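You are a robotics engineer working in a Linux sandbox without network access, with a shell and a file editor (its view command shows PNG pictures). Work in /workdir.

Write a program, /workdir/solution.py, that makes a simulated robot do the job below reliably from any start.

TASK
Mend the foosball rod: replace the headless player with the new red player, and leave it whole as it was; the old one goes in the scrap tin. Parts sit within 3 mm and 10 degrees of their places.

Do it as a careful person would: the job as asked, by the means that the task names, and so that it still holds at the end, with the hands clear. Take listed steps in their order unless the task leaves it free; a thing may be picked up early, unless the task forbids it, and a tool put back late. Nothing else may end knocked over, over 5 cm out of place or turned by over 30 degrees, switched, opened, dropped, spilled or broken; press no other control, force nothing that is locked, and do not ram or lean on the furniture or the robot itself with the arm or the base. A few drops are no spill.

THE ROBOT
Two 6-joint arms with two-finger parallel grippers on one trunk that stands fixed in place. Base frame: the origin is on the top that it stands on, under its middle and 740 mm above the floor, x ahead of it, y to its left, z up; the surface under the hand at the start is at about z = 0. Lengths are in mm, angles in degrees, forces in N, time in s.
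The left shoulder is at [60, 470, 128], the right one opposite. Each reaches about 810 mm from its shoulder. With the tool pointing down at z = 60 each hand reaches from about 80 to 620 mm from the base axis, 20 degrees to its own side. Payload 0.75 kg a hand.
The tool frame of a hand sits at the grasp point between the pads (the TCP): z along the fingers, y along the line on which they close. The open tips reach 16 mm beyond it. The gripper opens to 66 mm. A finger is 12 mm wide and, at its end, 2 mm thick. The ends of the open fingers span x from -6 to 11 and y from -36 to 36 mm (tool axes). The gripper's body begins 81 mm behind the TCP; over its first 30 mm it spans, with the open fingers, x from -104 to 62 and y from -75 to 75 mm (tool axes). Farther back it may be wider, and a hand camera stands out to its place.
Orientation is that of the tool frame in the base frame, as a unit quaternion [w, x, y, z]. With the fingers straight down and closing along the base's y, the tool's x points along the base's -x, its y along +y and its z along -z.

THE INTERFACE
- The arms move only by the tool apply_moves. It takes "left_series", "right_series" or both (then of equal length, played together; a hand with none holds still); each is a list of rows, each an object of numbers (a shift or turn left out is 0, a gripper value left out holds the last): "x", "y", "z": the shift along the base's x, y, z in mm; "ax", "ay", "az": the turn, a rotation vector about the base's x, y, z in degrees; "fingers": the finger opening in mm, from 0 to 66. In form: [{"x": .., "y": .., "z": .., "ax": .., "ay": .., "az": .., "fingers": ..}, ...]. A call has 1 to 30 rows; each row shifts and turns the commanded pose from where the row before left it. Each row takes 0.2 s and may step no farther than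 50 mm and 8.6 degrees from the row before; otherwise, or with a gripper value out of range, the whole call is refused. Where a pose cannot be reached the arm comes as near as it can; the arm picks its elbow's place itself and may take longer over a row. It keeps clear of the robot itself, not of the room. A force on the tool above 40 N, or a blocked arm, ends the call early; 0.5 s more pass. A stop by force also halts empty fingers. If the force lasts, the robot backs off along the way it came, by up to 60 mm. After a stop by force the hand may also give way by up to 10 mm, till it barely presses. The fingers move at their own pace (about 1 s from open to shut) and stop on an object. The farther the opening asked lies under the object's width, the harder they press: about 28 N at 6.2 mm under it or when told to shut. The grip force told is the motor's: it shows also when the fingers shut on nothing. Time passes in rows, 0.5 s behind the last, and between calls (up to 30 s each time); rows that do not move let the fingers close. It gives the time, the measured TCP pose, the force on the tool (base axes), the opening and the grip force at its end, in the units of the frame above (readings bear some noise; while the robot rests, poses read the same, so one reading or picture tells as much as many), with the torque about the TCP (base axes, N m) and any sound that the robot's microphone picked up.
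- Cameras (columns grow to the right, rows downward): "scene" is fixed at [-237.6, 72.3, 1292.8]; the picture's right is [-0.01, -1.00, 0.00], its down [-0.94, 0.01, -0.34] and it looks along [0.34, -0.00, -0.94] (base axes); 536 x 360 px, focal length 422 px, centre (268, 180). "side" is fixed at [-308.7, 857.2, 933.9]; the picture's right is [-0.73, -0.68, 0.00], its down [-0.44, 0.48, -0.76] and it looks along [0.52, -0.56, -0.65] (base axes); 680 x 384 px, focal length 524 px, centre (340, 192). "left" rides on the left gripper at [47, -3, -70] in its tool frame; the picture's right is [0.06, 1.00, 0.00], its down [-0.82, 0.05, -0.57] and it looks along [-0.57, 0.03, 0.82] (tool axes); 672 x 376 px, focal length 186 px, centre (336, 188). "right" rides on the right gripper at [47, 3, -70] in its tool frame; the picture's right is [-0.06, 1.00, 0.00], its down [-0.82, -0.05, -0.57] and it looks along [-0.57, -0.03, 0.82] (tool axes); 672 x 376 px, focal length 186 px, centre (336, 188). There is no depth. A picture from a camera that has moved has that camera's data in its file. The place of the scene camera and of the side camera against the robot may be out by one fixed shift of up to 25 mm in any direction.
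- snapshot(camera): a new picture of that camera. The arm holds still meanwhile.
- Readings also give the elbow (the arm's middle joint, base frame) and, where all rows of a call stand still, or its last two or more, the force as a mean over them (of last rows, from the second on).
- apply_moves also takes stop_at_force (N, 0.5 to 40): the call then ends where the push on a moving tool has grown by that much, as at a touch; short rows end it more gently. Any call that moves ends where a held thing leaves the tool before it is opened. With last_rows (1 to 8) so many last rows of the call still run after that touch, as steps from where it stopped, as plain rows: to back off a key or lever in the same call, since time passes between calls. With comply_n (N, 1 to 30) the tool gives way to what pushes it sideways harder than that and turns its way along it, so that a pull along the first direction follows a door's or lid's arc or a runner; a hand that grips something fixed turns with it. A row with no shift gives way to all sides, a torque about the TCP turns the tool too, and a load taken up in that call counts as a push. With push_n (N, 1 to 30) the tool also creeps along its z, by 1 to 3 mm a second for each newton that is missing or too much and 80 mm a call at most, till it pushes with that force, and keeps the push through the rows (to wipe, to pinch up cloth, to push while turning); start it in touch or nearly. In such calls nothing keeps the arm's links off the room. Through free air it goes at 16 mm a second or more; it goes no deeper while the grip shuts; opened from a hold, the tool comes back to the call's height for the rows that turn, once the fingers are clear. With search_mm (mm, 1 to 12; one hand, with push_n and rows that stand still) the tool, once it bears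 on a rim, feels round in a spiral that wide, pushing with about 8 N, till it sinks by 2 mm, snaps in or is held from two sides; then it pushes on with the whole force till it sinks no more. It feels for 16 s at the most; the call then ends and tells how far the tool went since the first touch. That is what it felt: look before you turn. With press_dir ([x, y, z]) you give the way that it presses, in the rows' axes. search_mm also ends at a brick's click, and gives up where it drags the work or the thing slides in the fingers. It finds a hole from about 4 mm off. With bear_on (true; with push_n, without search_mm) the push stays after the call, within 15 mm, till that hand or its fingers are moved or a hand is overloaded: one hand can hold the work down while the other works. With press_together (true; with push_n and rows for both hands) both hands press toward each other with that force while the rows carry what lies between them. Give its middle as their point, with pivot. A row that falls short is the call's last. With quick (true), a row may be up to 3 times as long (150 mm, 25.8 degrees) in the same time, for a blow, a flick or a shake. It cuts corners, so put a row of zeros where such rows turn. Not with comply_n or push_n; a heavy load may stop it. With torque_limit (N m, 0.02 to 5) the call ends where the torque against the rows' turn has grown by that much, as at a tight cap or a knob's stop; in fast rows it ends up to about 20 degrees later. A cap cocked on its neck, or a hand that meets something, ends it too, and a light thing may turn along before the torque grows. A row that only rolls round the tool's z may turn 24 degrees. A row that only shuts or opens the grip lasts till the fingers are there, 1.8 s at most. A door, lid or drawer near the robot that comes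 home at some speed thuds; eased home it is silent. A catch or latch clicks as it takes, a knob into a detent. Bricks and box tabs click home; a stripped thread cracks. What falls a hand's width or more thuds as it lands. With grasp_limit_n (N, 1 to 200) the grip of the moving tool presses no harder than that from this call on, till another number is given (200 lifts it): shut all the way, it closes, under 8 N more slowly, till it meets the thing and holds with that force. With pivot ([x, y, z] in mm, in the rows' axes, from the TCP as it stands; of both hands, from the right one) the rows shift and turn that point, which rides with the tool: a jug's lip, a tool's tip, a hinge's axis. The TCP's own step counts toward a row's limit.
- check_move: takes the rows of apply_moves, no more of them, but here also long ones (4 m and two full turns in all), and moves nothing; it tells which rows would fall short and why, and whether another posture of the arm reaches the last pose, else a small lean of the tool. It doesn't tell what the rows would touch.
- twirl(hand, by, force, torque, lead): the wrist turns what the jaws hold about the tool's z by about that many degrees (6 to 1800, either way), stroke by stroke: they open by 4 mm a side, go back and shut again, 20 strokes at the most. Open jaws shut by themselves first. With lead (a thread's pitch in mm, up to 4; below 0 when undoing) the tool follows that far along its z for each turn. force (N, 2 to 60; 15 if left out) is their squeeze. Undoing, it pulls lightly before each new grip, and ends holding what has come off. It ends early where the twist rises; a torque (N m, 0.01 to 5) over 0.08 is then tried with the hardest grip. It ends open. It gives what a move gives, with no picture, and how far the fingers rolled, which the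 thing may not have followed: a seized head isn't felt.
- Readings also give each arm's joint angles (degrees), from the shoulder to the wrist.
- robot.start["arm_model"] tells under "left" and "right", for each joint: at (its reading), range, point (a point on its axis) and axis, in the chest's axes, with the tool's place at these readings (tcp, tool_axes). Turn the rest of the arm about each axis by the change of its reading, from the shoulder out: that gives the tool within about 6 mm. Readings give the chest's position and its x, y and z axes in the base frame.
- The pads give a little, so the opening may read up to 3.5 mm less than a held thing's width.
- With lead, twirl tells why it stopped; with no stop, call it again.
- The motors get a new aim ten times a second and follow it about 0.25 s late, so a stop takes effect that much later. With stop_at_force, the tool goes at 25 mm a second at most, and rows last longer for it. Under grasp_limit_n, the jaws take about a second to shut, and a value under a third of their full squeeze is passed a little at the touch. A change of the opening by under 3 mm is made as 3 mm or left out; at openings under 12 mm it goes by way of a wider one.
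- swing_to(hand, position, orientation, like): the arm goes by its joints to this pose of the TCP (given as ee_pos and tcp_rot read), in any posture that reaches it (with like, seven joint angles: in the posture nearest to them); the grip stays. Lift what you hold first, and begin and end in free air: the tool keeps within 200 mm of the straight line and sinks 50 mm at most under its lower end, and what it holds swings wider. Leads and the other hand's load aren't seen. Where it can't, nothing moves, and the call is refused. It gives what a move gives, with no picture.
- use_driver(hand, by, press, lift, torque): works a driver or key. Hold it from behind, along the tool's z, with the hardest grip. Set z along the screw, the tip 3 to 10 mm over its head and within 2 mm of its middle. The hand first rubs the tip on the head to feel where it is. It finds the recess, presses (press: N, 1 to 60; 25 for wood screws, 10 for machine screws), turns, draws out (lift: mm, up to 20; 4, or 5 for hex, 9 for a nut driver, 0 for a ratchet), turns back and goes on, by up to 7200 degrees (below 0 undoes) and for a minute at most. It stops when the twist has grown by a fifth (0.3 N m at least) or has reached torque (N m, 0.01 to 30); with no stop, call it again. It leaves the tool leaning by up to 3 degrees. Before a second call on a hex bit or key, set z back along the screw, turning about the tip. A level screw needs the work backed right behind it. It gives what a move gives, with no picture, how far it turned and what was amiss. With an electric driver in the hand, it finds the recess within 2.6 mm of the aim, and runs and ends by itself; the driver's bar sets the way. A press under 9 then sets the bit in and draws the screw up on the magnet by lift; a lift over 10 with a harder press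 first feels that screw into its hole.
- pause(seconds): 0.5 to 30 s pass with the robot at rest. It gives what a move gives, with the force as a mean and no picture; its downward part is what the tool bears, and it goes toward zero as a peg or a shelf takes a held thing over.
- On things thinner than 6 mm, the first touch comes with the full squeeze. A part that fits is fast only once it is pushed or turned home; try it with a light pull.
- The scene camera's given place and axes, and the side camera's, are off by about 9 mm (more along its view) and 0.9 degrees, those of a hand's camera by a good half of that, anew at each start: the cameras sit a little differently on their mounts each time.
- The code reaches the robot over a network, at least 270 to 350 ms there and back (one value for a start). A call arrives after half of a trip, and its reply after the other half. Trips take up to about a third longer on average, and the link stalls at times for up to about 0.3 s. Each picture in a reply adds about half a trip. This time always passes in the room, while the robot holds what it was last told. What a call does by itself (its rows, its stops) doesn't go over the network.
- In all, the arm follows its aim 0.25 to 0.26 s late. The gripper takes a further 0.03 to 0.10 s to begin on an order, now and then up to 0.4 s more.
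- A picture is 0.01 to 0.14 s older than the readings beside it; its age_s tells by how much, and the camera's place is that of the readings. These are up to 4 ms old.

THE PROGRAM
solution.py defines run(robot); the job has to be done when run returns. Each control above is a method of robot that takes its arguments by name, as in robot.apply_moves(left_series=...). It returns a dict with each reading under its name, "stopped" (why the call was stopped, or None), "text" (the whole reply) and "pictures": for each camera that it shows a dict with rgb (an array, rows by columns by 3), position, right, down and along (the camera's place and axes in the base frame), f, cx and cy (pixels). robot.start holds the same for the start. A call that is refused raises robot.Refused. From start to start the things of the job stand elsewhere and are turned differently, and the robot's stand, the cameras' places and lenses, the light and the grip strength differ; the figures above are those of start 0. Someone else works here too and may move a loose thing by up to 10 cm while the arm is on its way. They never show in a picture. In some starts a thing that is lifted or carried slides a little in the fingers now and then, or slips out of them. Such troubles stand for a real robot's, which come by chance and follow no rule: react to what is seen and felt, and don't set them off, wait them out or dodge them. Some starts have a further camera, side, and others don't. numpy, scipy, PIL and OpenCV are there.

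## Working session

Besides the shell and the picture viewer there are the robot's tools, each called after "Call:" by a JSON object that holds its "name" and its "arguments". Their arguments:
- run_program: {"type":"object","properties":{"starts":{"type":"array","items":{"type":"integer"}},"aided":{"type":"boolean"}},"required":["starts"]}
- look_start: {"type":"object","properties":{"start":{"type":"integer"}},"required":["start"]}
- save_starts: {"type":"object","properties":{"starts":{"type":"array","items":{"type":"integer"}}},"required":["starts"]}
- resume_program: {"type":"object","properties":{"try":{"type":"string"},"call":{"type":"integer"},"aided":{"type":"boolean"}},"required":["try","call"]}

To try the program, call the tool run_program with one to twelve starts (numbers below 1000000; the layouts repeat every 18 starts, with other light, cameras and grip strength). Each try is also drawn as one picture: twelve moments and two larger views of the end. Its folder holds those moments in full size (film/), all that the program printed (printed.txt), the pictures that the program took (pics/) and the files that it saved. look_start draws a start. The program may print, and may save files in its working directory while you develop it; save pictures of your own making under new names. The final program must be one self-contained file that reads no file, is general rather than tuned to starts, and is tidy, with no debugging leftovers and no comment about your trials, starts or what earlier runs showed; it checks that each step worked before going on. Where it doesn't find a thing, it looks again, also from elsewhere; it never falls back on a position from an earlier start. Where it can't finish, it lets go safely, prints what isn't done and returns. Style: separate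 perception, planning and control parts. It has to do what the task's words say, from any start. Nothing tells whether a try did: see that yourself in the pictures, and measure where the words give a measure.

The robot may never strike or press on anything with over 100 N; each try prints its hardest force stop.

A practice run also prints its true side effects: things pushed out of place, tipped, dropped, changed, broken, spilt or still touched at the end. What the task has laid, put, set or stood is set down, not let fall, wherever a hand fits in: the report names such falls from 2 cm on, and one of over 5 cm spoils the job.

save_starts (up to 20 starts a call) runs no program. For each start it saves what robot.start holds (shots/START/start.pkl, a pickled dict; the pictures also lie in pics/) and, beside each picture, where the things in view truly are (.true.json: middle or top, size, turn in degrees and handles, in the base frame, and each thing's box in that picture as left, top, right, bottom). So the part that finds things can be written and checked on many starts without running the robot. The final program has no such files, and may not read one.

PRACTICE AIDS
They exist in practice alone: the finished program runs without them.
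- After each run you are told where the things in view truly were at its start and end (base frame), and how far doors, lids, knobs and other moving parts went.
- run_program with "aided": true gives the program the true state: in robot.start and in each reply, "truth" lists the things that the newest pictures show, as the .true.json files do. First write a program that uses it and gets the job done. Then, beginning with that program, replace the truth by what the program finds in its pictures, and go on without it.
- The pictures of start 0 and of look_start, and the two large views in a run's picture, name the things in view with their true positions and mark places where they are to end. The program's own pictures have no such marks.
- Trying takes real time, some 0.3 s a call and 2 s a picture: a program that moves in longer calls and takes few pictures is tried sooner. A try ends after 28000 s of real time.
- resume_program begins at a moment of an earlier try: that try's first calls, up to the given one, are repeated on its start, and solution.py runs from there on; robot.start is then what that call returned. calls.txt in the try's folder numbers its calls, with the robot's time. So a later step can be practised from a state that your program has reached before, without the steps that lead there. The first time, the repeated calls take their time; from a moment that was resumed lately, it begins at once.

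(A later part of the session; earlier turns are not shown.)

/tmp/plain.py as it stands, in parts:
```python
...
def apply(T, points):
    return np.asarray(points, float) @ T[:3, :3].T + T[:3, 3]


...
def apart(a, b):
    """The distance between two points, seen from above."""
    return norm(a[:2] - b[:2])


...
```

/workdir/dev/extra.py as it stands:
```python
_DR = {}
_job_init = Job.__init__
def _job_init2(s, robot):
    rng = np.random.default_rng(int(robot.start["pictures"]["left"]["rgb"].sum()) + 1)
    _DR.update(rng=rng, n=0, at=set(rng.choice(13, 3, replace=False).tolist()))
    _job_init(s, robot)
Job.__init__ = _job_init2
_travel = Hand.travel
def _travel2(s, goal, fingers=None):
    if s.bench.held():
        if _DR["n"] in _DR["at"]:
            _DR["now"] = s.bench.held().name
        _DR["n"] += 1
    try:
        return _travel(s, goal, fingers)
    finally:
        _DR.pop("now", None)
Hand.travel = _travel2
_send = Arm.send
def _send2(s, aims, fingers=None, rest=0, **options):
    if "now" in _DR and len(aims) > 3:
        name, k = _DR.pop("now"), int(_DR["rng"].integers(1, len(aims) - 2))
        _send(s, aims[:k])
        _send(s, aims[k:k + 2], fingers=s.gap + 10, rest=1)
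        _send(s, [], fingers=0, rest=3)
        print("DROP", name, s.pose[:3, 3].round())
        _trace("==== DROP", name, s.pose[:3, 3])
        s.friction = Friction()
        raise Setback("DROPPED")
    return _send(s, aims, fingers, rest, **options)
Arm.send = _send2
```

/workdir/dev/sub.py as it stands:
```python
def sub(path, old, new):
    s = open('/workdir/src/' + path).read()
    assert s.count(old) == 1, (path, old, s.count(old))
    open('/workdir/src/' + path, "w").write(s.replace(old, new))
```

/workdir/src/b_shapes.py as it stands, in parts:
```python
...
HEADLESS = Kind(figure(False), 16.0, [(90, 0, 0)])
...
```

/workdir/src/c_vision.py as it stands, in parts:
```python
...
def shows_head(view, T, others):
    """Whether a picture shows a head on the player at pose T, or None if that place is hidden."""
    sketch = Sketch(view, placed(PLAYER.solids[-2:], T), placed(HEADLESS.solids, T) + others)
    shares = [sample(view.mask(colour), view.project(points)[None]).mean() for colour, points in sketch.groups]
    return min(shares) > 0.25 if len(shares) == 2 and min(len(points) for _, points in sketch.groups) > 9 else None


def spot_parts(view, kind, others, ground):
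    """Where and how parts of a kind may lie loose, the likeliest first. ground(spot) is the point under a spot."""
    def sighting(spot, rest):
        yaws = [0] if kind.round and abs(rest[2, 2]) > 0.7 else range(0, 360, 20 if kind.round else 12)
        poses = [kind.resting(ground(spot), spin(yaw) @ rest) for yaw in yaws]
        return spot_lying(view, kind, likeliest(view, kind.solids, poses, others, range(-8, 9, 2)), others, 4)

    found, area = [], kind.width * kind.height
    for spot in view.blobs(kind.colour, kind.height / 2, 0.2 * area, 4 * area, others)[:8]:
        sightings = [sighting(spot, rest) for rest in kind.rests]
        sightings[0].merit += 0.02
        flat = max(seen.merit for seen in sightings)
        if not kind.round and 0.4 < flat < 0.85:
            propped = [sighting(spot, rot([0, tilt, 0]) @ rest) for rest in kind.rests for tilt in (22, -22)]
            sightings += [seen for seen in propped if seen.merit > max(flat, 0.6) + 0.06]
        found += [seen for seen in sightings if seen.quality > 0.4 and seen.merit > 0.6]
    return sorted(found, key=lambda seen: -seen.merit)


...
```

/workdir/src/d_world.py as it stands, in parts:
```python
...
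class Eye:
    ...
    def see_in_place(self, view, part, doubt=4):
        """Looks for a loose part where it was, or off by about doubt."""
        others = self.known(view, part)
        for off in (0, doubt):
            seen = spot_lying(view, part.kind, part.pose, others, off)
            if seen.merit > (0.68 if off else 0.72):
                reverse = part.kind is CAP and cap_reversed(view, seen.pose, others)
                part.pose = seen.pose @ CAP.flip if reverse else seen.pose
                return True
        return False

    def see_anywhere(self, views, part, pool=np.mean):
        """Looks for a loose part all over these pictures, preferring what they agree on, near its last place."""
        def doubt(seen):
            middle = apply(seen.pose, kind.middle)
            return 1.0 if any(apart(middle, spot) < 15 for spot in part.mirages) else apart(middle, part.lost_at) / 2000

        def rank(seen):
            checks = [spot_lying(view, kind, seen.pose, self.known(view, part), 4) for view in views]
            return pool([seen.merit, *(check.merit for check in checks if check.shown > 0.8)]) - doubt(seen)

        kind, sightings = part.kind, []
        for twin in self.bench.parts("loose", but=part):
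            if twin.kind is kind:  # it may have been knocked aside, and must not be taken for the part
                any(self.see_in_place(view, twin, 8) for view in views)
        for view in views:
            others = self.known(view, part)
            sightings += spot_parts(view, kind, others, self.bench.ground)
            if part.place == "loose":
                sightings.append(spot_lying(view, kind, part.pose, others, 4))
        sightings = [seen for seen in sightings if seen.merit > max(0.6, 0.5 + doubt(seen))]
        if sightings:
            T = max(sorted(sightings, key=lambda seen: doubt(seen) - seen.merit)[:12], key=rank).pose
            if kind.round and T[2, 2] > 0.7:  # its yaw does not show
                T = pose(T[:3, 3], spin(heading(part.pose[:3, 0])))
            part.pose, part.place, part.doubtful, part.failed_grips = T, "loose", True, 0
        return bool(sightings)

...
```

```bash
cd /workdir; export OMP_NUM_THREADS=1 OPENBLAS_NUM_THREADS=1; cat > /tmp/ed.py <<'E'
exec(open('/workdir/dev/sub.py').read())
sub("c_vision.py", '''    """Whether a picture shows a head on the player at pose T, or None if that place is hidden."""''', '''    """Whether a picture shows skin and hair where a player at pose T has its head."""''')
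sub("c_vision.py", '''    return min(shares) > 0.25 if len(shares) == 2 and min(len(points) for _, points in sketch.groups) > 9 else None''', '''    return len(shares) == 2 and min(shares) > 0.25''')
sub("c_vision.py", '''        found += [seen for seen in sightings if seen.quality > 0.4 and seen.merit > 0.6]
''', '''        found += [seen for seen in sightings if seen.quality > 0.4 and seen.merit > 0.6
                  and not (kind is HEADLESS and shows_head(view, seen.pose, others))]
''')
sub("d_world.py", "if twin.kind is kind:  # it may", "if twin.kind.colour == kind.colour:  # it may")
sub("d_world.py", '''            part.pose, part.place, part.doubtful, part.failed_grips = T, "loose", True, 0
''', '''            if apart(apply(T, kind.middle), part.lost_at) > 15:
                part.failed_grips = 0
            part.pose, part.place, part.doubtful = T, "loose", True
''')
sub("d_world.py", "if seen.merit > (0.68 if off else 0.72):", "if seen.merit > (0.67 if off else 0.72):")
E
python3 /tmp/ed.py; mv dev/extra.py dev/extra_drops.py; grep -n extra dev/wrap.py; dev/build.sh; awk 'length > 120' src/*.py; rm -rf runs/018_* runs/019_* runs/021_* runs/022_* runs/023_* runs/024_* runs/025_*; df -h /workdir | tail -1
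```

```text
2155 solution.py
/dev/vda        252G  5.5G   76G   7% /
```

```bash
cd /workdir; grep -n "extra" dev/wrap.py dev/spies.py; sed -n 1,200p dev/wrap.py | tail -40
```

```text
dev/spies.py:62:if _os.path.exists("/workdir/dev/extra.py") and not _STATE.get("noextra"):
dev/spies.py:63:    exec(open("/workdir/dev/extra.py").read())
            if reply.get("stopped"):
                _trace("STOPPED", reply["text"][:400])
            for line in reply.get("text", "").splitlines():
                if any(w in line.lower() for w in ("sound", "heard", "thud", "click", "slid", "slip")):
                    _trace("TEXT", line[:200])
            return reply
        return call


def _spy(cls, name, before=None, after=None):
    inner = getattr(cls, name)

    def outer(self, *a, **k):
        if before:
            _trace(f"{name}>", before(self, *a, **k))
        try:
            r = inner(self, *a, **k)
        except (Setback, Trouble) as e:
            _trace(f"{name}! {type(e).__name__}", e)
            raise
        if after:
            _trace(f"{name}<", after(self, r, *a, **k))
        return r
    setattr(cls, name, outer)


exec(open("/workdir/dev/spies.py").read())
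_plain_run = run


def run(robot):
    try:
        _plain_run(robot if _STATE.get("echo") else _Recorder(robot))
    except Exception:
        print(_tb.format_exc()[-1500:])
    finally:
        if not _STATE.get("echo"):
            _pickle.dump(_LOG, open("log.pkl", "wb"))
            _pickle.dump(_VIS, open("vis.pkl", "wb"))
            print("robot time", _STATE["t"], "calls", _STATE["n"], "cpu", round(_time.process_time()))
```

Call:
{"name": "run_program", "arguments": {"starts": [100,101,102,103,104,105,106,107,108,109,110,111], "aided": true}}

```text
start 100: the program ran to its end; ended at 542 s after 285 calls; force stops 0; side effects: none; picture: runs/028_start100/film.png
truly, at the start (base frame, mm): red player middle [140.0, 112.0, 90.0], turned -90.0 degrees; red player middle [260.0, 50.0, 14.0], turned 36.0 degrees; white spacer middle [140.0, 100.0, 171.0], turned -90.0 degrees; red player middle [140.0, 112.0, 197.0], turned -90.0 degrees; rubber buffer middle [140.0, 101.0, 219.0], turned -90.0 degrees; yellow end cap middle [140.0, 100.0, 238.0], turned -90.0 degrees; headless player middle [140.0, 122.0, 144.0], turned -90.0 degrees; foot scrap top [190.0, -170.0, 4.0], turned -90.0 degrees; stripped foosball game middle [550.0, -320.0, 50.0], turned -94.0 degrees; foosball rod leaflet middle [468.0, 518.0, 133.0], turned -110.0 degrees; yellow dip pot middle [50.0, -300.0, 19.0], turned -83.0 degrees
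truly, at the end (base frame, mm): red player middle [140.0, 112.0, 90.0], turned -90.0 degrees; red player middle [140.0, 112.0, 144.0], turned -90.0 degrees; white spacer middle [140.0, 100.0, 171.0], turned -88.0 degrees; red player middle [140.0, 112.0, 197.0], turned -90.0 degrees; rubber buffer middle [141.0, 100.0, 219.0], turned -87.0 degrees; yellow end cap middle [140.0, 100.0, 238.0], turned -83.0 degrees; headless player middle [191.0, -171.0, 18.0], turned -97.0 degrees; foot scrap top [190.0, -170.0, 4.0], turned -90.0 degrees; foosball rod leaflet middle [468.0, 518.0, 133.0], turned -110.0 degrees; stripped foosball game middle [550.0, -320.0, 50.0], turned -94.0 degrees; yellow dip pot middle [50.0, -300.0, 19.0], turned -83.0 degrees
robot time 541.6 calls 285 cpu 99

start 101: the program ran to its end; ended at 562 s after 280 calls; force stops 0; side effects: none; picture: runs/028_start101/film.png
truly, at the start (base frame, mm): red player middle [240.0, 212.0, 90.0], turned -90.0 degrees; white spacer middle [240.0, 200.0, 117.0], turned -90.0 degrees; red player middle [301.0, 310.0, 14.0], turned -106.0 degrees; white spacer middle [240.0, 200.0, 171.0], turned -90.0 degrees; red player middle [240.0, 212.0, 197.0], turned -90.0 degrees; rubber buffer middle [240.0, 201.0, 219.0], turned -90.0 degrees; yellow end cap middle [240.0, 200.0, 238.0], turned -90.0 degrees; headless player middle [240.0, 222.0, 144.0], turned -90.0 degrees; foot scrap top [290.0, -70.0, 4.0], turned -90.0 degrees; yellow dip pot middle [150.0, -200.0, 19.0], turned -83.0 degrees
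truly, at the end (base frame, mm): rubber buffer middle [240.0, 200.0, 69.0], turned -90.0 degrees; red player middle [240.0, 212.0, 90.0], turned -90.0 degrees; white spacer middle [240.0, 200.0, 117.0], turned -90.0 degrees; red player middle [241.0, 212.0, 144.0], turned -90.0 degrees; white spacer middle [241.0, 200.0, 171.0], turned -94.0 degrees; red player middle [240.0, 212.0, 197.0], turned -90.0 degrees; rubber buffer middle [240.0, 200.0, 219.0], turned -92.0 degrees; yellow end cap middle [240.0, 200.0, 238.0], turned -88.0 degrees; headless player middle [292.0, -69.0, 18.0], turned -109.0 degrees; foot scrap top [290.0, -70.0, 4.0], turned -90.0 degrees; yellow dip pot middle [150.0, -200.0, 19.0], turned -83.0 degrees
robot time 562.2 calls 280 cpu 111

start 102: the program ran to its end; ended at 561 s after 286 calls; force stops 0; side effects: none; picture: runs/028_start102/film.png
truly, at the start (base frame, mm): rubber buffer middle [140.0, 100.0, 69.0], turned -90.0 degrees; red player middle [140.0, 112.0, 90.0], turned -90.0 degrees; white spacer middle [140.0, 100.0, 117.0], turned -90.0 degrees; red player middle [103.0, 311.0, 14.0], turned 38.0 degrees; white spacer middle [140.0, 100.0, 171.0], turned -90.0 degrees; red player middle [140.0, 112.0, 197.0], turned -90.0 degrees; rubber buffer middle [140.0, 101.0, 219.0], turned -90.0 degrees; yellow end cap middle [140.0, 100.0, 238.0], turned -90.0 degrees; headless player middle [140.0, 122.0, 144.0], turned -90.0 degrees; foot scrap top [190.0, -170.0, 4.0], turned -90.0 degrees; stripped foosball game middle [550.0, -320.0, 50.0], turned -94.0 degrees; yellow dip pot middle [50.0, -300.0, 19.0], turned -83.0 degrees
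truly, at the end (base frame, mm): rubber buffer middle [140.0, 100.0, 69.0], turned -90.0 degrees; red player middle [140.0, 112.0, 90.0], turned -90.0 degrees; white spacer middle [140.0, 100.0, 117.0], turned -90.0 degrees; red player middle [140.0, 112.0, 144.0], turned -90.0 degrees; white spacer middle [140.0, 100.0, 171.0], turned -179.0 degrees; red player middle [140.0, 112.0, 197.0], turned -90.0 degrees; rubber buffer middle [140.0, 100.0, 219.0], turned -95.0 degrees; yellow end cap middle [140.0, 100.0, 238.0], turned -113.0 degrees; headless player middle [192.0, -171.0, 13.0], turned -84.0 degrees; foot scrap top [190.0, -170.0, 4.0], turned -90.0 degrees; foosball rod leaflet middle [499.0, 551.0, 133.0], turned -80.0 degrees; stripped foosball game middle [550.0, -320.0, 50.0], turned -94.0 degrees; yellow dip pot middle [50.0, -300.0, 19.0], turned -83.0 degrees; scrap tin middle [190.0, -170.0, 14.0], turned -90.0 degrees
Trying again to put the headless player in the tin, as the arm stopped: stopped in row 6 (right hand): the held thing left the tool; the commanded pose is now the measured one.
robot time 560.6 calls 286 cpu 94

start 103: the program ran to its end; ended at 574 s after 283 calls; force stops 0; side effects: none; picture: runs/028_start103/film.png
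truly, at the start (base frame, mm): rubber buffer middle [240.0, 200.0, 69.0], turned -90.0 degrees; red player middle [240.0, 212.0, 90.0], turned -90.0 degrees; white spacer middle [240.0, 200.0, 117.0], turned -90.0 degrees; red player middle [50.0, 291.0, 14.0], turned -69.0 degrees; white spacer middle [240.0, 200.0, 171.0], turned -90.0 degrees; red player middle [240.0, 212.0, 197.0], turned -90.0 degrees; rubber buffer middle [240.0, 201.0, 219.0], turned -90.0 degrees; yellow end cap middle [240.0, 200.0, 238.0], turned -90.0 degrees; headless player middle [240.0, 222.0, 144.0], turned -90.0 degrees; foot scrap top [290.0, -70.0, 4.0], turned -90.0 degrees; yellow dip pot middle [150.0, -200.0, 19.0], turned -83.0 degrees
truly, at the end (base frame, mm): rubber buffer middle [240.0, 200.0, 69.0], turned -90.0 degrees; red player middle [240.0, 212.0, 90.0], turned -90.0 degrees; white spacer middle [240.0, 200.0, 117.0], turned -90.0 degrees; red player middle [240.0, 212.0, 144.0], turned -90.0 degrees; white spacer middle [240.0, 201.0, 171.0], turned -89.0 degrees; red player middle [240.0, 212.0, 197.0], turned -90.0 degrees; rubber buffer middle [241.0, 200.0, 219.0], turned -92.0 degrees; yellow end cap middle [240.0, 200.0, 238.0], turned -91.0 degrees; headless player middle [290.0, -71.0, 18.0], turned -91.0 degrees; foot scrap top [290.0, -70.0, 4.0], turned -90.0 degrees; foosball rod leaflet middle [574.0, 556.0, 133.0], turned -86.0 degrees; yellow dip pot middle [150.0, -200.0, 19.0], turned -83.0 degrees
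robot time 574.0 calls 283 cpu 103

start 104: the program ran to its end; ended at 566 s after 282 calls; force stops 0; side effects: none; picture: runs/028_start104/film.png
truly, at the start (base frame, mm): rubber buffer middle [240.0, 200.0, 69.0], turned -90.0 degrees; red player middle [240.0, 212.0, 90.0], turned -90.0 degrees; white spacer middle [240.0, 200.0, 117.0], turned -90.0 degrees; red player middle [411.0, 429.0, 14.0], turned -76.0 degrees; white spacer middle [240.0, 200.0, 171.0], turned -90.0 degrees; red player middle [240.0, 212.0, 197.0], turned -90.0 degrees; rubber buffer middle [240.0, 201.0, 219.0], turned -90.0 degrees; yellow end cap middle [240.0, 200.0, 238.0], turned -90.0 degrees; headless player middle [240.0, 222.0, 144.0], turned -90.0 degrees; foot scrap top [290.0, -70.0, 4.0], turned -90.0 degrees; yellow dip pot middle [150.0, -200.0, 19.0], turned -83.0 degrees
truly, at the end (base frame, mm): rubber buffer middle [240.0, 200.0, 69.0], turned -90.0 degrees; red player middle [240.0, 212.0, 90.0], turned -90.0 degrees; white spacer middle [240.0, 200.0, 117.0], turned -90.0 degrees; red player middle [240.0, 212.0, 144.0], turned -90.0 degrees; white spacer middle [240.0, 201.0, 171.0], turned -89.0 degrees; red player middle [240.0, 212.0, 197.0], turned -90.0 degrees; rubber buffer middle [240.0, 200.0, 219.0], turned -96.0 degrees; yellow end cap middle [240.0, 200.0, 238.0], turned -91.0 degrees; headless player middle [292.0, -69.0, 18.0], turned -94.0 degrees; foot scrap top [290.0, -70.0, 4.0], turned -90.0 degrees; foosball rod leaflet middle [591.0, 529.0, 133.0], turned -82.0 degrees; yellow dip pot middle [150.0, -200.0, 19.0], turned -83.0 degrees
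Trying again to put the new player on, as it is not where it was.
robot time 565.6 calls 282 cpu 120

start 105: the program ran to its end; ended at 531 s after 279 calls; force stops 0; side effects: none; picture: runs/028_start105/film.png
truly, at the start (base frame, mm): rubber buffer middle [140.0, 100.0, 69.0], turned -90.0 degrees; red player middle [140.0, 112.0, 90.0], turned -90.0 degrees; white spacer middle [140.0, 100.0, 117.0], turned -90.0 degrees; red player middle [114.0, 255.0, 14.0], turned -50.0 degrees; white spacer middle [140.0, 100.0, 171.0], turned -90.0 degrees; red player middle [140.0, 112.0, 197.0], turned -90.0 degrees; rubber buffer middle [140.0, 101.0, 219.0], turned -90.0 degrees; yellow end cap middle [140.0, 100.0, 238.0], turned -90.0 degrees; headless player middle [140.0, 122.0, 144.0], turned -90.0 degrees; foot scrap top [190.0, -170.0, 4.0], turned -90.0 degrees; stripped foosball game middle [550.0, -320.0, 50.0], turned -94.0 degrees; yellow dip pot middle [50.0, -300.0, 19.0], turned -83.0 degrees
truly, at the end (base frame, mm): rubber buffer middle [140.0, 100.0, 69.0], turned -90.0 degrees; red player middle [140.0, 112.0, 90.0], turned -90.0 degrees; white spacer middle [140.0, 100.0, 117.0], turned -90.0 degrees; red player middle [140.0, 112.0, 144.0], turned -90.0 degrees; white spacer middle [140.0, 101.0, 171.0], turned 177.0 degrees; red player middle [140.0, 112.0, 197.0], turned -90.0 degrees; rubber buffer middle [140.0, 101.0, 219.0], turned -94.0 degrees; yellow end cap middle [140.0, 100.0, 238.0], turned -90.0 degrees; headless player middle [189.0, -172.0, 18.0], turned -100.0 degrees; foot scrap top [190.0, -170.0, 4.0], turned -90.0 degrees; foosball rod leaflet middle [537.0, 524.0, 133.0], turned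 -89.0 degrees; yellow dip pot middle [50.0, -300.0, 19.0], turned -83.0 degrees; stripped foosball game middle [550.0, -320.0, 50.0], turned -94.0 degrees
robot time 530.8 calls 279 cpu 89

start 106: the program ran to its end; ended at 538 s after 279 calls; force stops 0; side effects: none; picture: runs/028_start106/film.png
truly, at the start (base frame, mm): rubber buffer middle [190.0, 150.0, 69.0], turned -90.0 degrees; red player middle [190.0, 162.0, 90.0], turned -90.0 degrees; white spacer middle [190.0, 150.0, 117.0], turned -90.0 degrees; red player middle [243.0, 29.0, 14.0], turned 78.0 degrees; white spacer middle [190.0, 150.0, 171.0], turned -90.0 degrees; red player middle [190.0, 162.0, 197.0], turned -90.0 degrees; rubber buffer middle [190.0, 151.0, 219.0], turned -90.0 degrees; yellow end cap middle [190.0, 150.0, 238.0], turned -90.0 degrees; headless player middle [190.0, 172.0, 144.0], turned -90.0 degrees; foot scrap top [240.0, -120.0, 4.0], turned -90.0 degrees; yellow dip pot middle [100.0, -250.0, 19.0], turned -83.0 degrees
truly, at the end (base frame, mm): rubber buffer middle [190.0, 150.0, 69.0], turned -90.0 degrees; red player middle [190.0, 162.0, 90.0], turned -90.0 degrees; white spacer middle [191.0, 150.0, 117.0], turned -89.0 degrees; red player middle [189.0, 162.0, 144.0], turned -86.0 degrees; white spacer middle [190.0, 150.0, 171.0], turned -84.0 degrees; red player middle [190.0, 162.0, 197.0], turned -90.0 degrees; rubber buffer middle [190.0, 149.0, 219.0], turned -89.0 degrees; yellow end cap middle [190.0, 150.0, 238.0], turned -88.0 degrees; headless player middle [239.0, -119.0, 18.0], turned -102.0 degrees; foot scrap top [240.0, -120.0, 4.0], turned -90.0 degrees; foosball rod leaflet middle [589.0, 623.0, 133.0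], turned -77.0 degrees; yellow dip pot middle [100.0, -250.0, 19.0], turned -83.0 degrees
robot time 538.0 calls 279 cpu 100

start 107: the program ran to its end; ended at 559 s after 291 calls; force stops 0; side effects: none; picture: runs/028_start107/film.png
truly, at the start (base frame, mm): rubber buffer middle [240.0, 200.0, 69.0], turned -90.0 degrees; red player middle [240.0, 212.0, 90.0], turned -90.0 degrees; white spacer middle [240.0, 200.0, 117.0], turned -90.0 degrees; red player middle [215.0, 297.0, 14.0], turned -25.0 degrees; white spacer middle [240.0, 200.0, 171.0], turned -90.0 degrees; red player middle [240.0, 212.0, 197.0], turned -90.0 degrees; rubber buffer middle [240.0, 201.0, 219.0], turned -90.0 degrees; yellow end cap middle [240.0, 200.0, 238.0], turned -90.0 degrees; headless player middle [240.0, 222.0, 144.0], turned -90.0 degrees; foot scrap top [290.0, -70.0, 4.0], turned -90.0 degrees; yellow dip pot middle [150.0, -200.0, 19.0], turned -83.0 degrees
truly, at the end (base frame, mm): rubber buffer middle [240.0, 200.0, 69.0], turned -90.0 degrees; red player middle [240.0, 212.0, 90.0], turned -90.0 degrees; white spacer middle [240.0, 200.0, 117.0], turned -90.0 degrees; red player middle [240.0, 212.0, 144.0], turned -90.0 degrees; white spacer middle [240.0, 200.0, 171.0], turned -67.0 degrees; red player middle [240.0, 212.0, 197.0], turned -90.0 degrees; rubber buffer middle [240.0, 200.0, 219.0], turned -98.0 degrees; yellow end cap middle [240.0, 200.0, 238.0], turned -92.0 degrees; headless player middle [289.0, -71.0, 18.0], turned -91.0 degrees; foot scrap top [290.0, -70.0, 4.0], turned -90.0 degrees; foosball rod leaflet middle [615.0, 533.0, 133.0], turned -107.0 degrees; yellow dip pot middle [150.0, -200.0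, 19.0], turned -83.0 degrees
robot time 559.0 calls 291 cpu 108

start 108: the program ran to its end; ended at 554 s after 286 calls; force stops 0; side effects: none; picture: runs/028_start108/film.png
truly, at the start (base frame, mm): rubber buffer middle [140.0, 100.0, 69.0], turned -90.0 degrees; red player middle [140.0, 112.0, 90.0], turned -90.0 degrees; white spacer middle [140.0, 100.0, 117.0], turned -90.0 degrees; red player middle [145.0, 238.0, 14.0], turned 155.0 degrees; white spacer middle [140.0, 100.0, 171.0], turned -90.0 degrees; red player middle [140.0, 112.0, 197.0], turned -90.0 degrees; rubber buffer middle [140.0, 101.0, 219.0], turned -90.0 degrees; yellow end cap middle [140.0, 100.0, 238.0], turned -90.0 degrees; headless player middle [140.0, 122.0, 144.0], turned -90.0 degrees; foot scrap top [190.0, -170.0, 4.0], turned -90.0 degrees; stripped foosball game middle [550.0, -320.0, 50.0], turned -94.0 degrees; foosball rod leaflet middle [451.0, 542.0, 133.0], turned -97.0 degrees; yellow dip pot middle [50.0, -300.0, 19.0], turned -83.0 degrees; scrap tin middle [190.0, -170.0, 14.0], turned -90.0 degrees
truly, at the end (base frame, mm): rubber buffer middle [140.0, 100.0, 69.0], turned -90.0 degrees; red player middle [140.0, 112.0, 90.0], turned -90.0 degrees; white spacer middle [140.0, 100.0, 117.0], turned -90.0 degrees; red player middle [140.0, 112.0, 144.0], turned -90.0 degrees; white spacer middle [140.0, 100.0, 171.0], turned -112.0 degrees; red player middle [140.0, 112.0, 197.0], turned -90.0 degrees; rubber buffer middle [140.0, 100.0, 219.0], turned -94.0 degrees; yellow end cap middle [140.0, 100.0, 238.0], turned -71.0 degrees; headless player middle [189.0, -171.0, 18.0], turned -102.0 degrees; foot scrap top [190.0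, -170.0, 4.0], turned -90.0 degrees; foosball rod leaflet middle [451.0, 542.0, 133.0], turned -97.0 degrees; yellow dip pot middle [50.0, -300.0, 19.0], turned -83.0 degrees; stripped foosball game middle [550.0, -320.0, 50.0], turned -94.0 degrees
robot time 553.8 calls 286 cpu 93

start 109: the program ran to its end; ended at 535 s after 278 calls; force stops 0; side effects: none; picture: runs/028_start109/film.png
truly, at the start (base frame, mm): rubber buffer middle [240.0, 200.0, 69.0], turned -90.0 degrees; red player middle [240.0, 212.0, 90.0], turned -90.0 degrees; white spacer middle [240.0, 200.0, 117.0], turned -90.0 degrees; red player middle [340.0, 225.0, 14.0], turned 74.0 degrees; white spacer middle [240.0, 200.0, 171.0], turned -90.0 degrees; red player middle [240.0, 212.0, 197.0], turned -90.0 degrees; rubber buffer middle [240.0, 201.0, 219.0], turned -90.0 degrees; yellow end cap middle [240.0, 200.0, 238.0], turned -90.0 degrees; headless player middle [240.0, 222.0, 144.0], turned -90.0 degrees; foot scrap top [290.0, -70.0, 4.0], turned -90.0 degrees; yellow dip pot middle [150.0, -200.0, 19.0], turned -83.0 degrees
truly, at the end (base frame, mm): rubber buffer middle [240.0, 200.0, 69.0], turned -90.0 degrees; red player middle [240.0, 212.0, 90.0], turned -90.0 degrees; white spacer middle [240.0, 200.0, 117.0], turned -90.0 degrees; red player middle [240.0, 212.0, 144.0], turned -90.0 degrees; white spacer middle [241.0, 200.0, 171.0], turned -89.0 degrees; red player middle [240.0, 212.0, 197.0], turned -90.0 degrees; rubber buffer middle [240.0, 201.0, 219.0], turned -92.0 degrees; yellow end cap middle [240.0, 200.0, 238.0], turned -85.0 degrees; headless player middle [291.0, -70.0, 18.0], turned -90.0 degrees; foot scrap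 top [290.0, -70.0, 4.0], turned -90.0 degrees; yellow dip pot middle [150.0, -200.0, 19.0], turned -83.0 degrees; foosball rod leaflet middle [647.0, 557.0, 133.0], turned -83.0 degrees
robot time 534.8 calls 278 cpu 112

start 110: the program ran to its end; ended at 571 s after 274 calls; force stops 0; side effects: none; picture: runs/028_start110/film.png
truly, at the start (base frame, mm): rubber buffer middle [240.0, 100.0, 69.0], turned -90.0 degrees; red player middle [240.0, 112.0, 90.0], turned -90.0 degrees; white spacer middle [240.0, 100.0, 117.0], turned -90.0 degrees; red player middle [190.0, -19.0, 14.0], turned 160.0 degrees; white spacer middle [240.0, 100.0, 171.0], turned -90.0 degrees; red player middle [240.0, 112.0, 197.0], turned -90.0 degrees; rubber buffer middle [240.0, 101.0, 219.0], turned -90.0 degrees; yellow end cap middle [240.0, 100.0, 238.0], turned -90.0 degrees; headless player middle [240.0, 122.0, 144.0], turned -90.0 degrees; foot scrap top [290.0, -170.0, 4.0], turned -90.0 degrees; yellow dip pot middle [150.0, -300.0, 19.0], turned -83.0 degrees; foosball rod leaflet middle [626.0, 439.0, 133.0], turned -97.0 degrees; scrap tin middle [290.0, -170.0, 14.0], turned -90.0 degrees
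truly, at the end (base frame, mm): rubber buffer middle [240.0, 100.0, 69.0], turned -90.0 degrees; red player middle [240.0, 112.0, 90.0], turned -90.0 degrees; white spacer middle [240.0, 100.0, 117.0], turned -90.0 degrees; red player middle [240.0, 112.0, 144.0], turned -90.0 degrees; white spacer middle [240.0, 99.0, 171.0], turned -91.0 degrees; red player middle [240.0, 112.0, 197.0], turned -90.0 degrees; rubber buffer middle [240.0, 100.0, 219.0], turned -89.0 degrees; yellow end cap middle [240.0, 100.0, 238.0], turned -90.0 degrees; headless player middle [291.0, -169.0, 18.0], turned -98.0 degrees; foot scrap top [290.0, -170.0, 4.0], turned -90.0 degrees; yellow dip pot middle [150.0, -300.0, 19.0], turned -83.0 degrees; foosball rod leaflet middle [626.0, 439.0, 133.0], turned -97.0 degrees; scrap tin middle [290.0, -170.0, 14.0], turned -90.0 degrees
robot time 571.1 calls 274 cpu 120

start 111: the program ran to its end; ended at 523 s after 275 calls; force stops 0; side effects: none; picture: runs/028_start111/film.png
truly, at the start (base frame, mm): rubber buffer middle [140.0, 100.0, 69.0], turned -90.0 degrees; red player middle [140.0, 112.0, 90.0], turned -90.0 degrees; white spacer middle [140.0, 100.0, 117.0], turned -90.0 degrees; red player middle [260.0, 76.0, 14.0], turned -51.0 degrees; white spacer middle [140.0, 100.0, 171.0], turned -90.0 degrees; red player middle [140.0, 112.0, 197.0], turned -90.0 degrees; rubber buffer middle [140.0, 101.0, 219.0], turned -90.0 degrees; yellow end cap middle [140.0, 100.0, 238.0], turned -90.0 degrees; headless player middle [140.0, 122.0, 144.0], turned -90.0 degrees; foot scrap top [190.0, -170.0, 4.0], turned -90.0 degrees; stripped foosball game middle [550.0, -320.0, 50.0], turned -94.0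 degrees; yellow dip pot middle [50.0, -300.0, 19.0], turned -83.0 degrees
truly, at the end (base frame, mm): red player middle [140.0, 112.0, 90.0], turned -90.0 degrees; white spacer middle [140.0, 100.0, 117.0], turned -90.0 degrees; red player middle [140.0, 112.0, 144.0], turned -90.0 degrees; white spacer middle [140.0, 100.0, 171.0], turned -84.0 degrees; red player middle [140.0, 112.0, 197.0], turned -90.0 degrees; rubber buffer middle [140.0, 100.0, 219.0], turned -87.0 degrees; yellow end cap middle [140.0, 100.0, 238.0], turned -88.0 degrees; headless player middle [191.0, -167.0, 18.0], turned 84.0 degrees; foot scrap top [190.0, -170.0, 4.0], turned -90.0 degrees; foosball rod leaflet middle [601.0, 509.0, 133.0], turned -94.0 degrees; stripped foosball game middle [550.0, -320.0, 50.0], turned -94.0 degrees; yellow dip pot middle [50.0, -300.0, 19.0], turned -83.0 degrees
robot time 522.6 calls 275 cpu 96
```

```bash
cd /workdir; grep -nE "====|!|STOPPED|TEXT" runs/028_start102/trace.txt | cut -c1-200 | sed -n 10,40p; echo; awk -F'[][]' '{split($2,a," "); if (a[1]>=150 && a[1]<=172) print}' runs/028_start102/trace.txt | cut -c1-190
```

```text
96:[ 64  158.7 c   51] take> ==== left upper spacer rod [143.   94.3 158. ] yaw -91.4 tilt 0.0 grip [143.   94.3 182. ] y-91 l0 r0 gap 40
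105:[ 70  172.1 c   53] park> ==== left upper spacer hand [143.5  93.7 155.7] yaw -91.7 tilt 0.2
119:[ 81  193.8 c   56] take> ==== left headless player rod [143.   94.3 130. ] yaw -91.4 tilt 0.0 grip [143.   94.3 165.5] y-91 l0 r0 gap 41
128:[ 87  206.6 c   58] park> ==== left headless player hand [143.   94.8 129.7] yaw -91.3 tilt 0.3
144:[ 98  232.3 c   60] find_stand> ==== right
157:[108  254.9 c   62] take> ==== right headless player loose [244.1  -6.9  -0.8] yaw -151.6 tilt 0.0 grip [244.1  -6.9  27.2] y28 l0 r0 gap 41
171:[118  270.6 c   63] scrap> ==== right headless player hand [245.1  -9.    1.3] yaw -151.9 tilt 0.4
177:[122  279.0 c   64] STOPPED time_s: 279.0
189:[122  279.0 c   64] travel! Setback the arm stopped: stopped in row 6 (right hand): the held thing left the tool; the commanded pose is now the measured one
190:[122  279.0 c   64] scrap! Setback the arm stopped: stopped in row 6 (right hand): the held thing left the tool; the commanded pose is now the measured one
191:[122  279.0 c   64] recover> ==== right
193:[124  282.2 c   64] find> ==== right headless player None [ 220.2 -149.8  156.6] yaw -118.4 tilt 12.6
198:[126  284.2 c   67] examine> ==== right headless player loose [ 168.5 -164.3   12.6] yaw -177.4 tilt 90.0
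205:[130  293.5 c   74] take> ==== right headless player loose [ 167.6 -165.7   12.1] yaw -177.7 tilt 90.0 grip [ 167.  -151.7   24.1] y2 l0 r0 gap 50
215:[139  315.0 c   75] scrap> ==== right headless player hand [ 167.9 -163.9   13.2] yaw -177.9 tilt 90.0
237:[154  342.7 c   78] take> ==== left new player loose [119.9 315.2  -0.5] yaw 36.6 tilt 0.0 grip [121.7 312.9  28.2] y37 l0 r14 gap 48
246:[162  353.9 c   79] fit> ==== left new player hand [118.  320.5   1.9] yaw 35.1 tilt 13.9
249:[164  356.7 c   79] thread> ==== left new player hand [126.8 311.1  56.7] yaw 33.9 tilt 13.6
267:[179  383.3 c   80] take> ==== left upper spacer loose [243.9  69.6   0.6] yaw -151.3 tilt 0.0 grip [243.9  69.6  24.6] y-61 l0 r0 gap 40
276:[187  396.2 c   81] fit> ==== left upper spacer hand [242.   68.2  -0.6] yaw -151.5 tilt 0.2
279:[189  398.9 c   81] thread> ==== left upper spacer hand [243.7  67.9  54.2] yaw -151.6 tilt 0.9
298:[205  425.2 c   83] take> ==== left top player loose [ 42.4 167.8   0.4] yaw -151.2 tilt 0.0 grip [ 42.4 167.8  29.4] y-151 l0 r0 gap 41
311:[213  439.0 c   84] fit> ==== left top player hand [ 41.8 171.2   0.6] yaw -151.2 tilt 0.4
315:[215  441.7 c   85] thread> ==== left top player hand [ 42.7 170.4  52.9] yaw -151.5 tilt 0.9
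334:[231  468.3 c   87] take> ==== left upper buffer loose [318.8 219.9   0.3] yaw -91.1 tilt 0.0 grip [318.8 219.9  20.8] y-91 l0 r0 gap 47
344:[240  483.3 c   88] fit> ==== left upper buffer hand [319.9 220.9   1.5] yaw -91.4 tilt 0.1
347:[242  486.1 c   88] thread> ==== left upper buffer hand [320.7 219.9  54.5] yaw -91.3 tilt 0.1
365:[257  509.8 c   90] take> ==== left end cap loose [243.3 144.3  -1. ] yaw -31.5 tilt 0.0 grip [243.3 144.3  21. ] y-31 l0 r0 gap 43
374:[265  523.9 c   92] fit> ==== left end cap hand [245.  143.4  -3.3] yaw -31.7 tilt 0.1
377:[267  526.6 c   92] thread> ==== left end cap hand [243.8 143.2  56.8] yaw -31.8 tilt 0.7
391:[280  548.1 c   93] TEXT heard: snap

[150  335.3 c   77] move< goal [ 190.2 -206.6   71. ] miss [ 0.9 -1.6  0.2] rot [ 0.5 -0.1 -0.4] F [ -0.8   0.4 -10.1] gap 50.2
[151  335.3 c   77] anchor< True [-0.  -0.4 -0.   0.1  0.  -0. ] q 0.76 n 203
[151  335.3 c   77] see_in_place< True [ 203.8 -200.5   12.7] yaw -84.9 tilt 90.0 q 0.70 sc 0.80 body 0.87 shown 1.00
[152  338.2 c   77] travel< goal [ 174.4 -206.2  130. ] y67 l0 r0 miss [ 1.5 -0.8  0.3] rot [ 0.  -0.4  0.3] F [ 0.8 -1.3 -9.3] gap 66.0
[153  338.2 c   77] anchor< True [ 0.1  0.  -0.2  0.   0.1 -0. ] q 0.81 n 169
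[153  338.2 c   78] see_tin< True [ 186.1 -179.    -0.8] yaw 88.5 tilt 0.0 q 0.89 sc 0.93 body 0.94 shown 1.00
[154  342.7 c   78] travel< goal [ 290.  -469.9  322.9] y0 l0 r0 miss [1.  3.8 2.8] rot [ 0.3 -0.5  0.3] F [ 1.8  1.2 -8.9] gap 66.0
[154  342.7 c   78] take> ==== left new player loose [119.9 315.2  -0.5] yaw 36.6 tilt 0.0 grip [121.7 312.9  28.2] y37 l0 r14 gap 48
[155  346.4 c   78] travel< goal [128.  304.4  70.5] y37 l0 r14 miss [ 0.3  4.2 -3.1] rot [ 0.1 -0.5  0. ] F [ 2.9 -2.1  6.7] gap 48.0
[156  346.4 c   78] see_in_place< True [119.8 316.6   0.4] yaw 36.0 tilt 0.0 q 0.85 sc 0.84 body 0.84 shown 1.00
[157  348.7 c   78] move< goal [124.6 310.1  49.7] miss [-0.3  0.3 -0.6] rot [-0.1 -0.6 -0. ] F [ 2.1 -0.2  6.9] gap 48.0
[158  348.7 c   78] see_in_place< True [120.  316.5   0.3] yaw 36.0 tilt 0.0 q 0.83 sc 0.82 body 0.82 shown 1.00
[159  351.2 c   78] move< goal [121.7 314.2  29. ] miss [-0.8 -0.2 -0.3] rot [-0.1 -0.3 -0.6] F [-0.3 -2.7  7.7] gap 48.0
[160  351.2 c   78] see_in_place< True [120.1 316.5   0.6] yaw 36.0 tilt 0.0 q 0.77 sc 0.77 body 0.77 shown 0.98
[161  353.9 c   78] fingers< 0 -> 18.4 at [120.7 314.9  27.5] F [ 1.4 -1.7  5.6]
[162  353.9 c   79] see_held< True in_hand [-0.5 -0.2 26.6] slant 0.2 pose [118.  320.5   1.9] yaw 35.1 tilt 13.9 q 0.80 sc 0.92 body 0.93 shown 0.98
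[162  353.9 c   79] fit> ==== left new player hand [118.  320.5   1.9] yaw 35.1 tilt 13.9
[163  356.7 c   79] move< goal [128.6 304.1  82.9] miss [ 0.8  1.8 -1.3] rot [-0.2 -0.6 -1.2] F [ -0.4  -0.7 -10. ] gap 18.4
[164  356.7 c   79] see_held< True in_hand [-0.3 -0.2 26. ] slant 0.4 pose [126.8 311.1  56.7] yaw 33.9 tilt 13.6 q 0.84 sc 0.91 body 0.91 shown 0.96
[164  356.7 c   79] thread> ==== left new player hand [126.8 311.1  56.7] yaw 33.9 tilt 13.6
[165  363.2 c   79] travel< goal [143.3  94.6 290.5] y-91 l-0 r-0 miss [ 0.9 -1.8 -0.8] rot [-0.   0.   0.1] F [-2.1 14.9 -9.1] gap 18.4
[166  363.2 c   79] anchor< True [-0.  0. -0.  0.  0. -0.] q 0.94 n 141
[166  363.2 c   80] see_held< True in_hand [-0.1 -0.1 25.7] slant 0.6 pose [144.5  92.8 264.4] yaw -90.9 tilt 0.3 q 0.81 sc 0.89 body 0.89 shown 0.96
[167  365.6 c   80] move< goal [143.2  94.2 280.2] miss [ 0.6 -1.7 -2.5] rot [0.4 0.2 0.3] F [  4.  -18.1   9.1] gap 18.4
[168  366.9 c   80] move< goal [143.2  94.2 274.2] miss [ 0.3 -0.5 -0.9] rot [0.4 0.2 0.4] F [  5.5 -18.5   9.6] gap 18.4
[169  368.4 c   80] move< goal [143.2  94.2 269.2] miss [-0.3 -0.6 -1.2] rot [0.2 0.2 0.2] F [  4.4 -17.7   9.1] gap 18.4
[170  369.9 c   80] move< goal [143.2  94.2 264.2] miss [-0.2  0.4 -1.6] rot [-0.2  0.2  0.2] F [  3.2 -17.4   7.9] gap 18.4
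[171  371.1 c   80] move< goal [143.2  94.2 261.2] miss [-0.1  0.3  1.2] rot [-0.1  0.1  0.2] F [-0.4  1.7  2.6] gap 18.4
[172  372.6 c   80] move< goal [143.2  94.2 258.2] miss [-0.3 -0.5 -1.9] rot [0.2 0.2 0.2] F [-1.3 -2.4  8.9] gap 18.4
```

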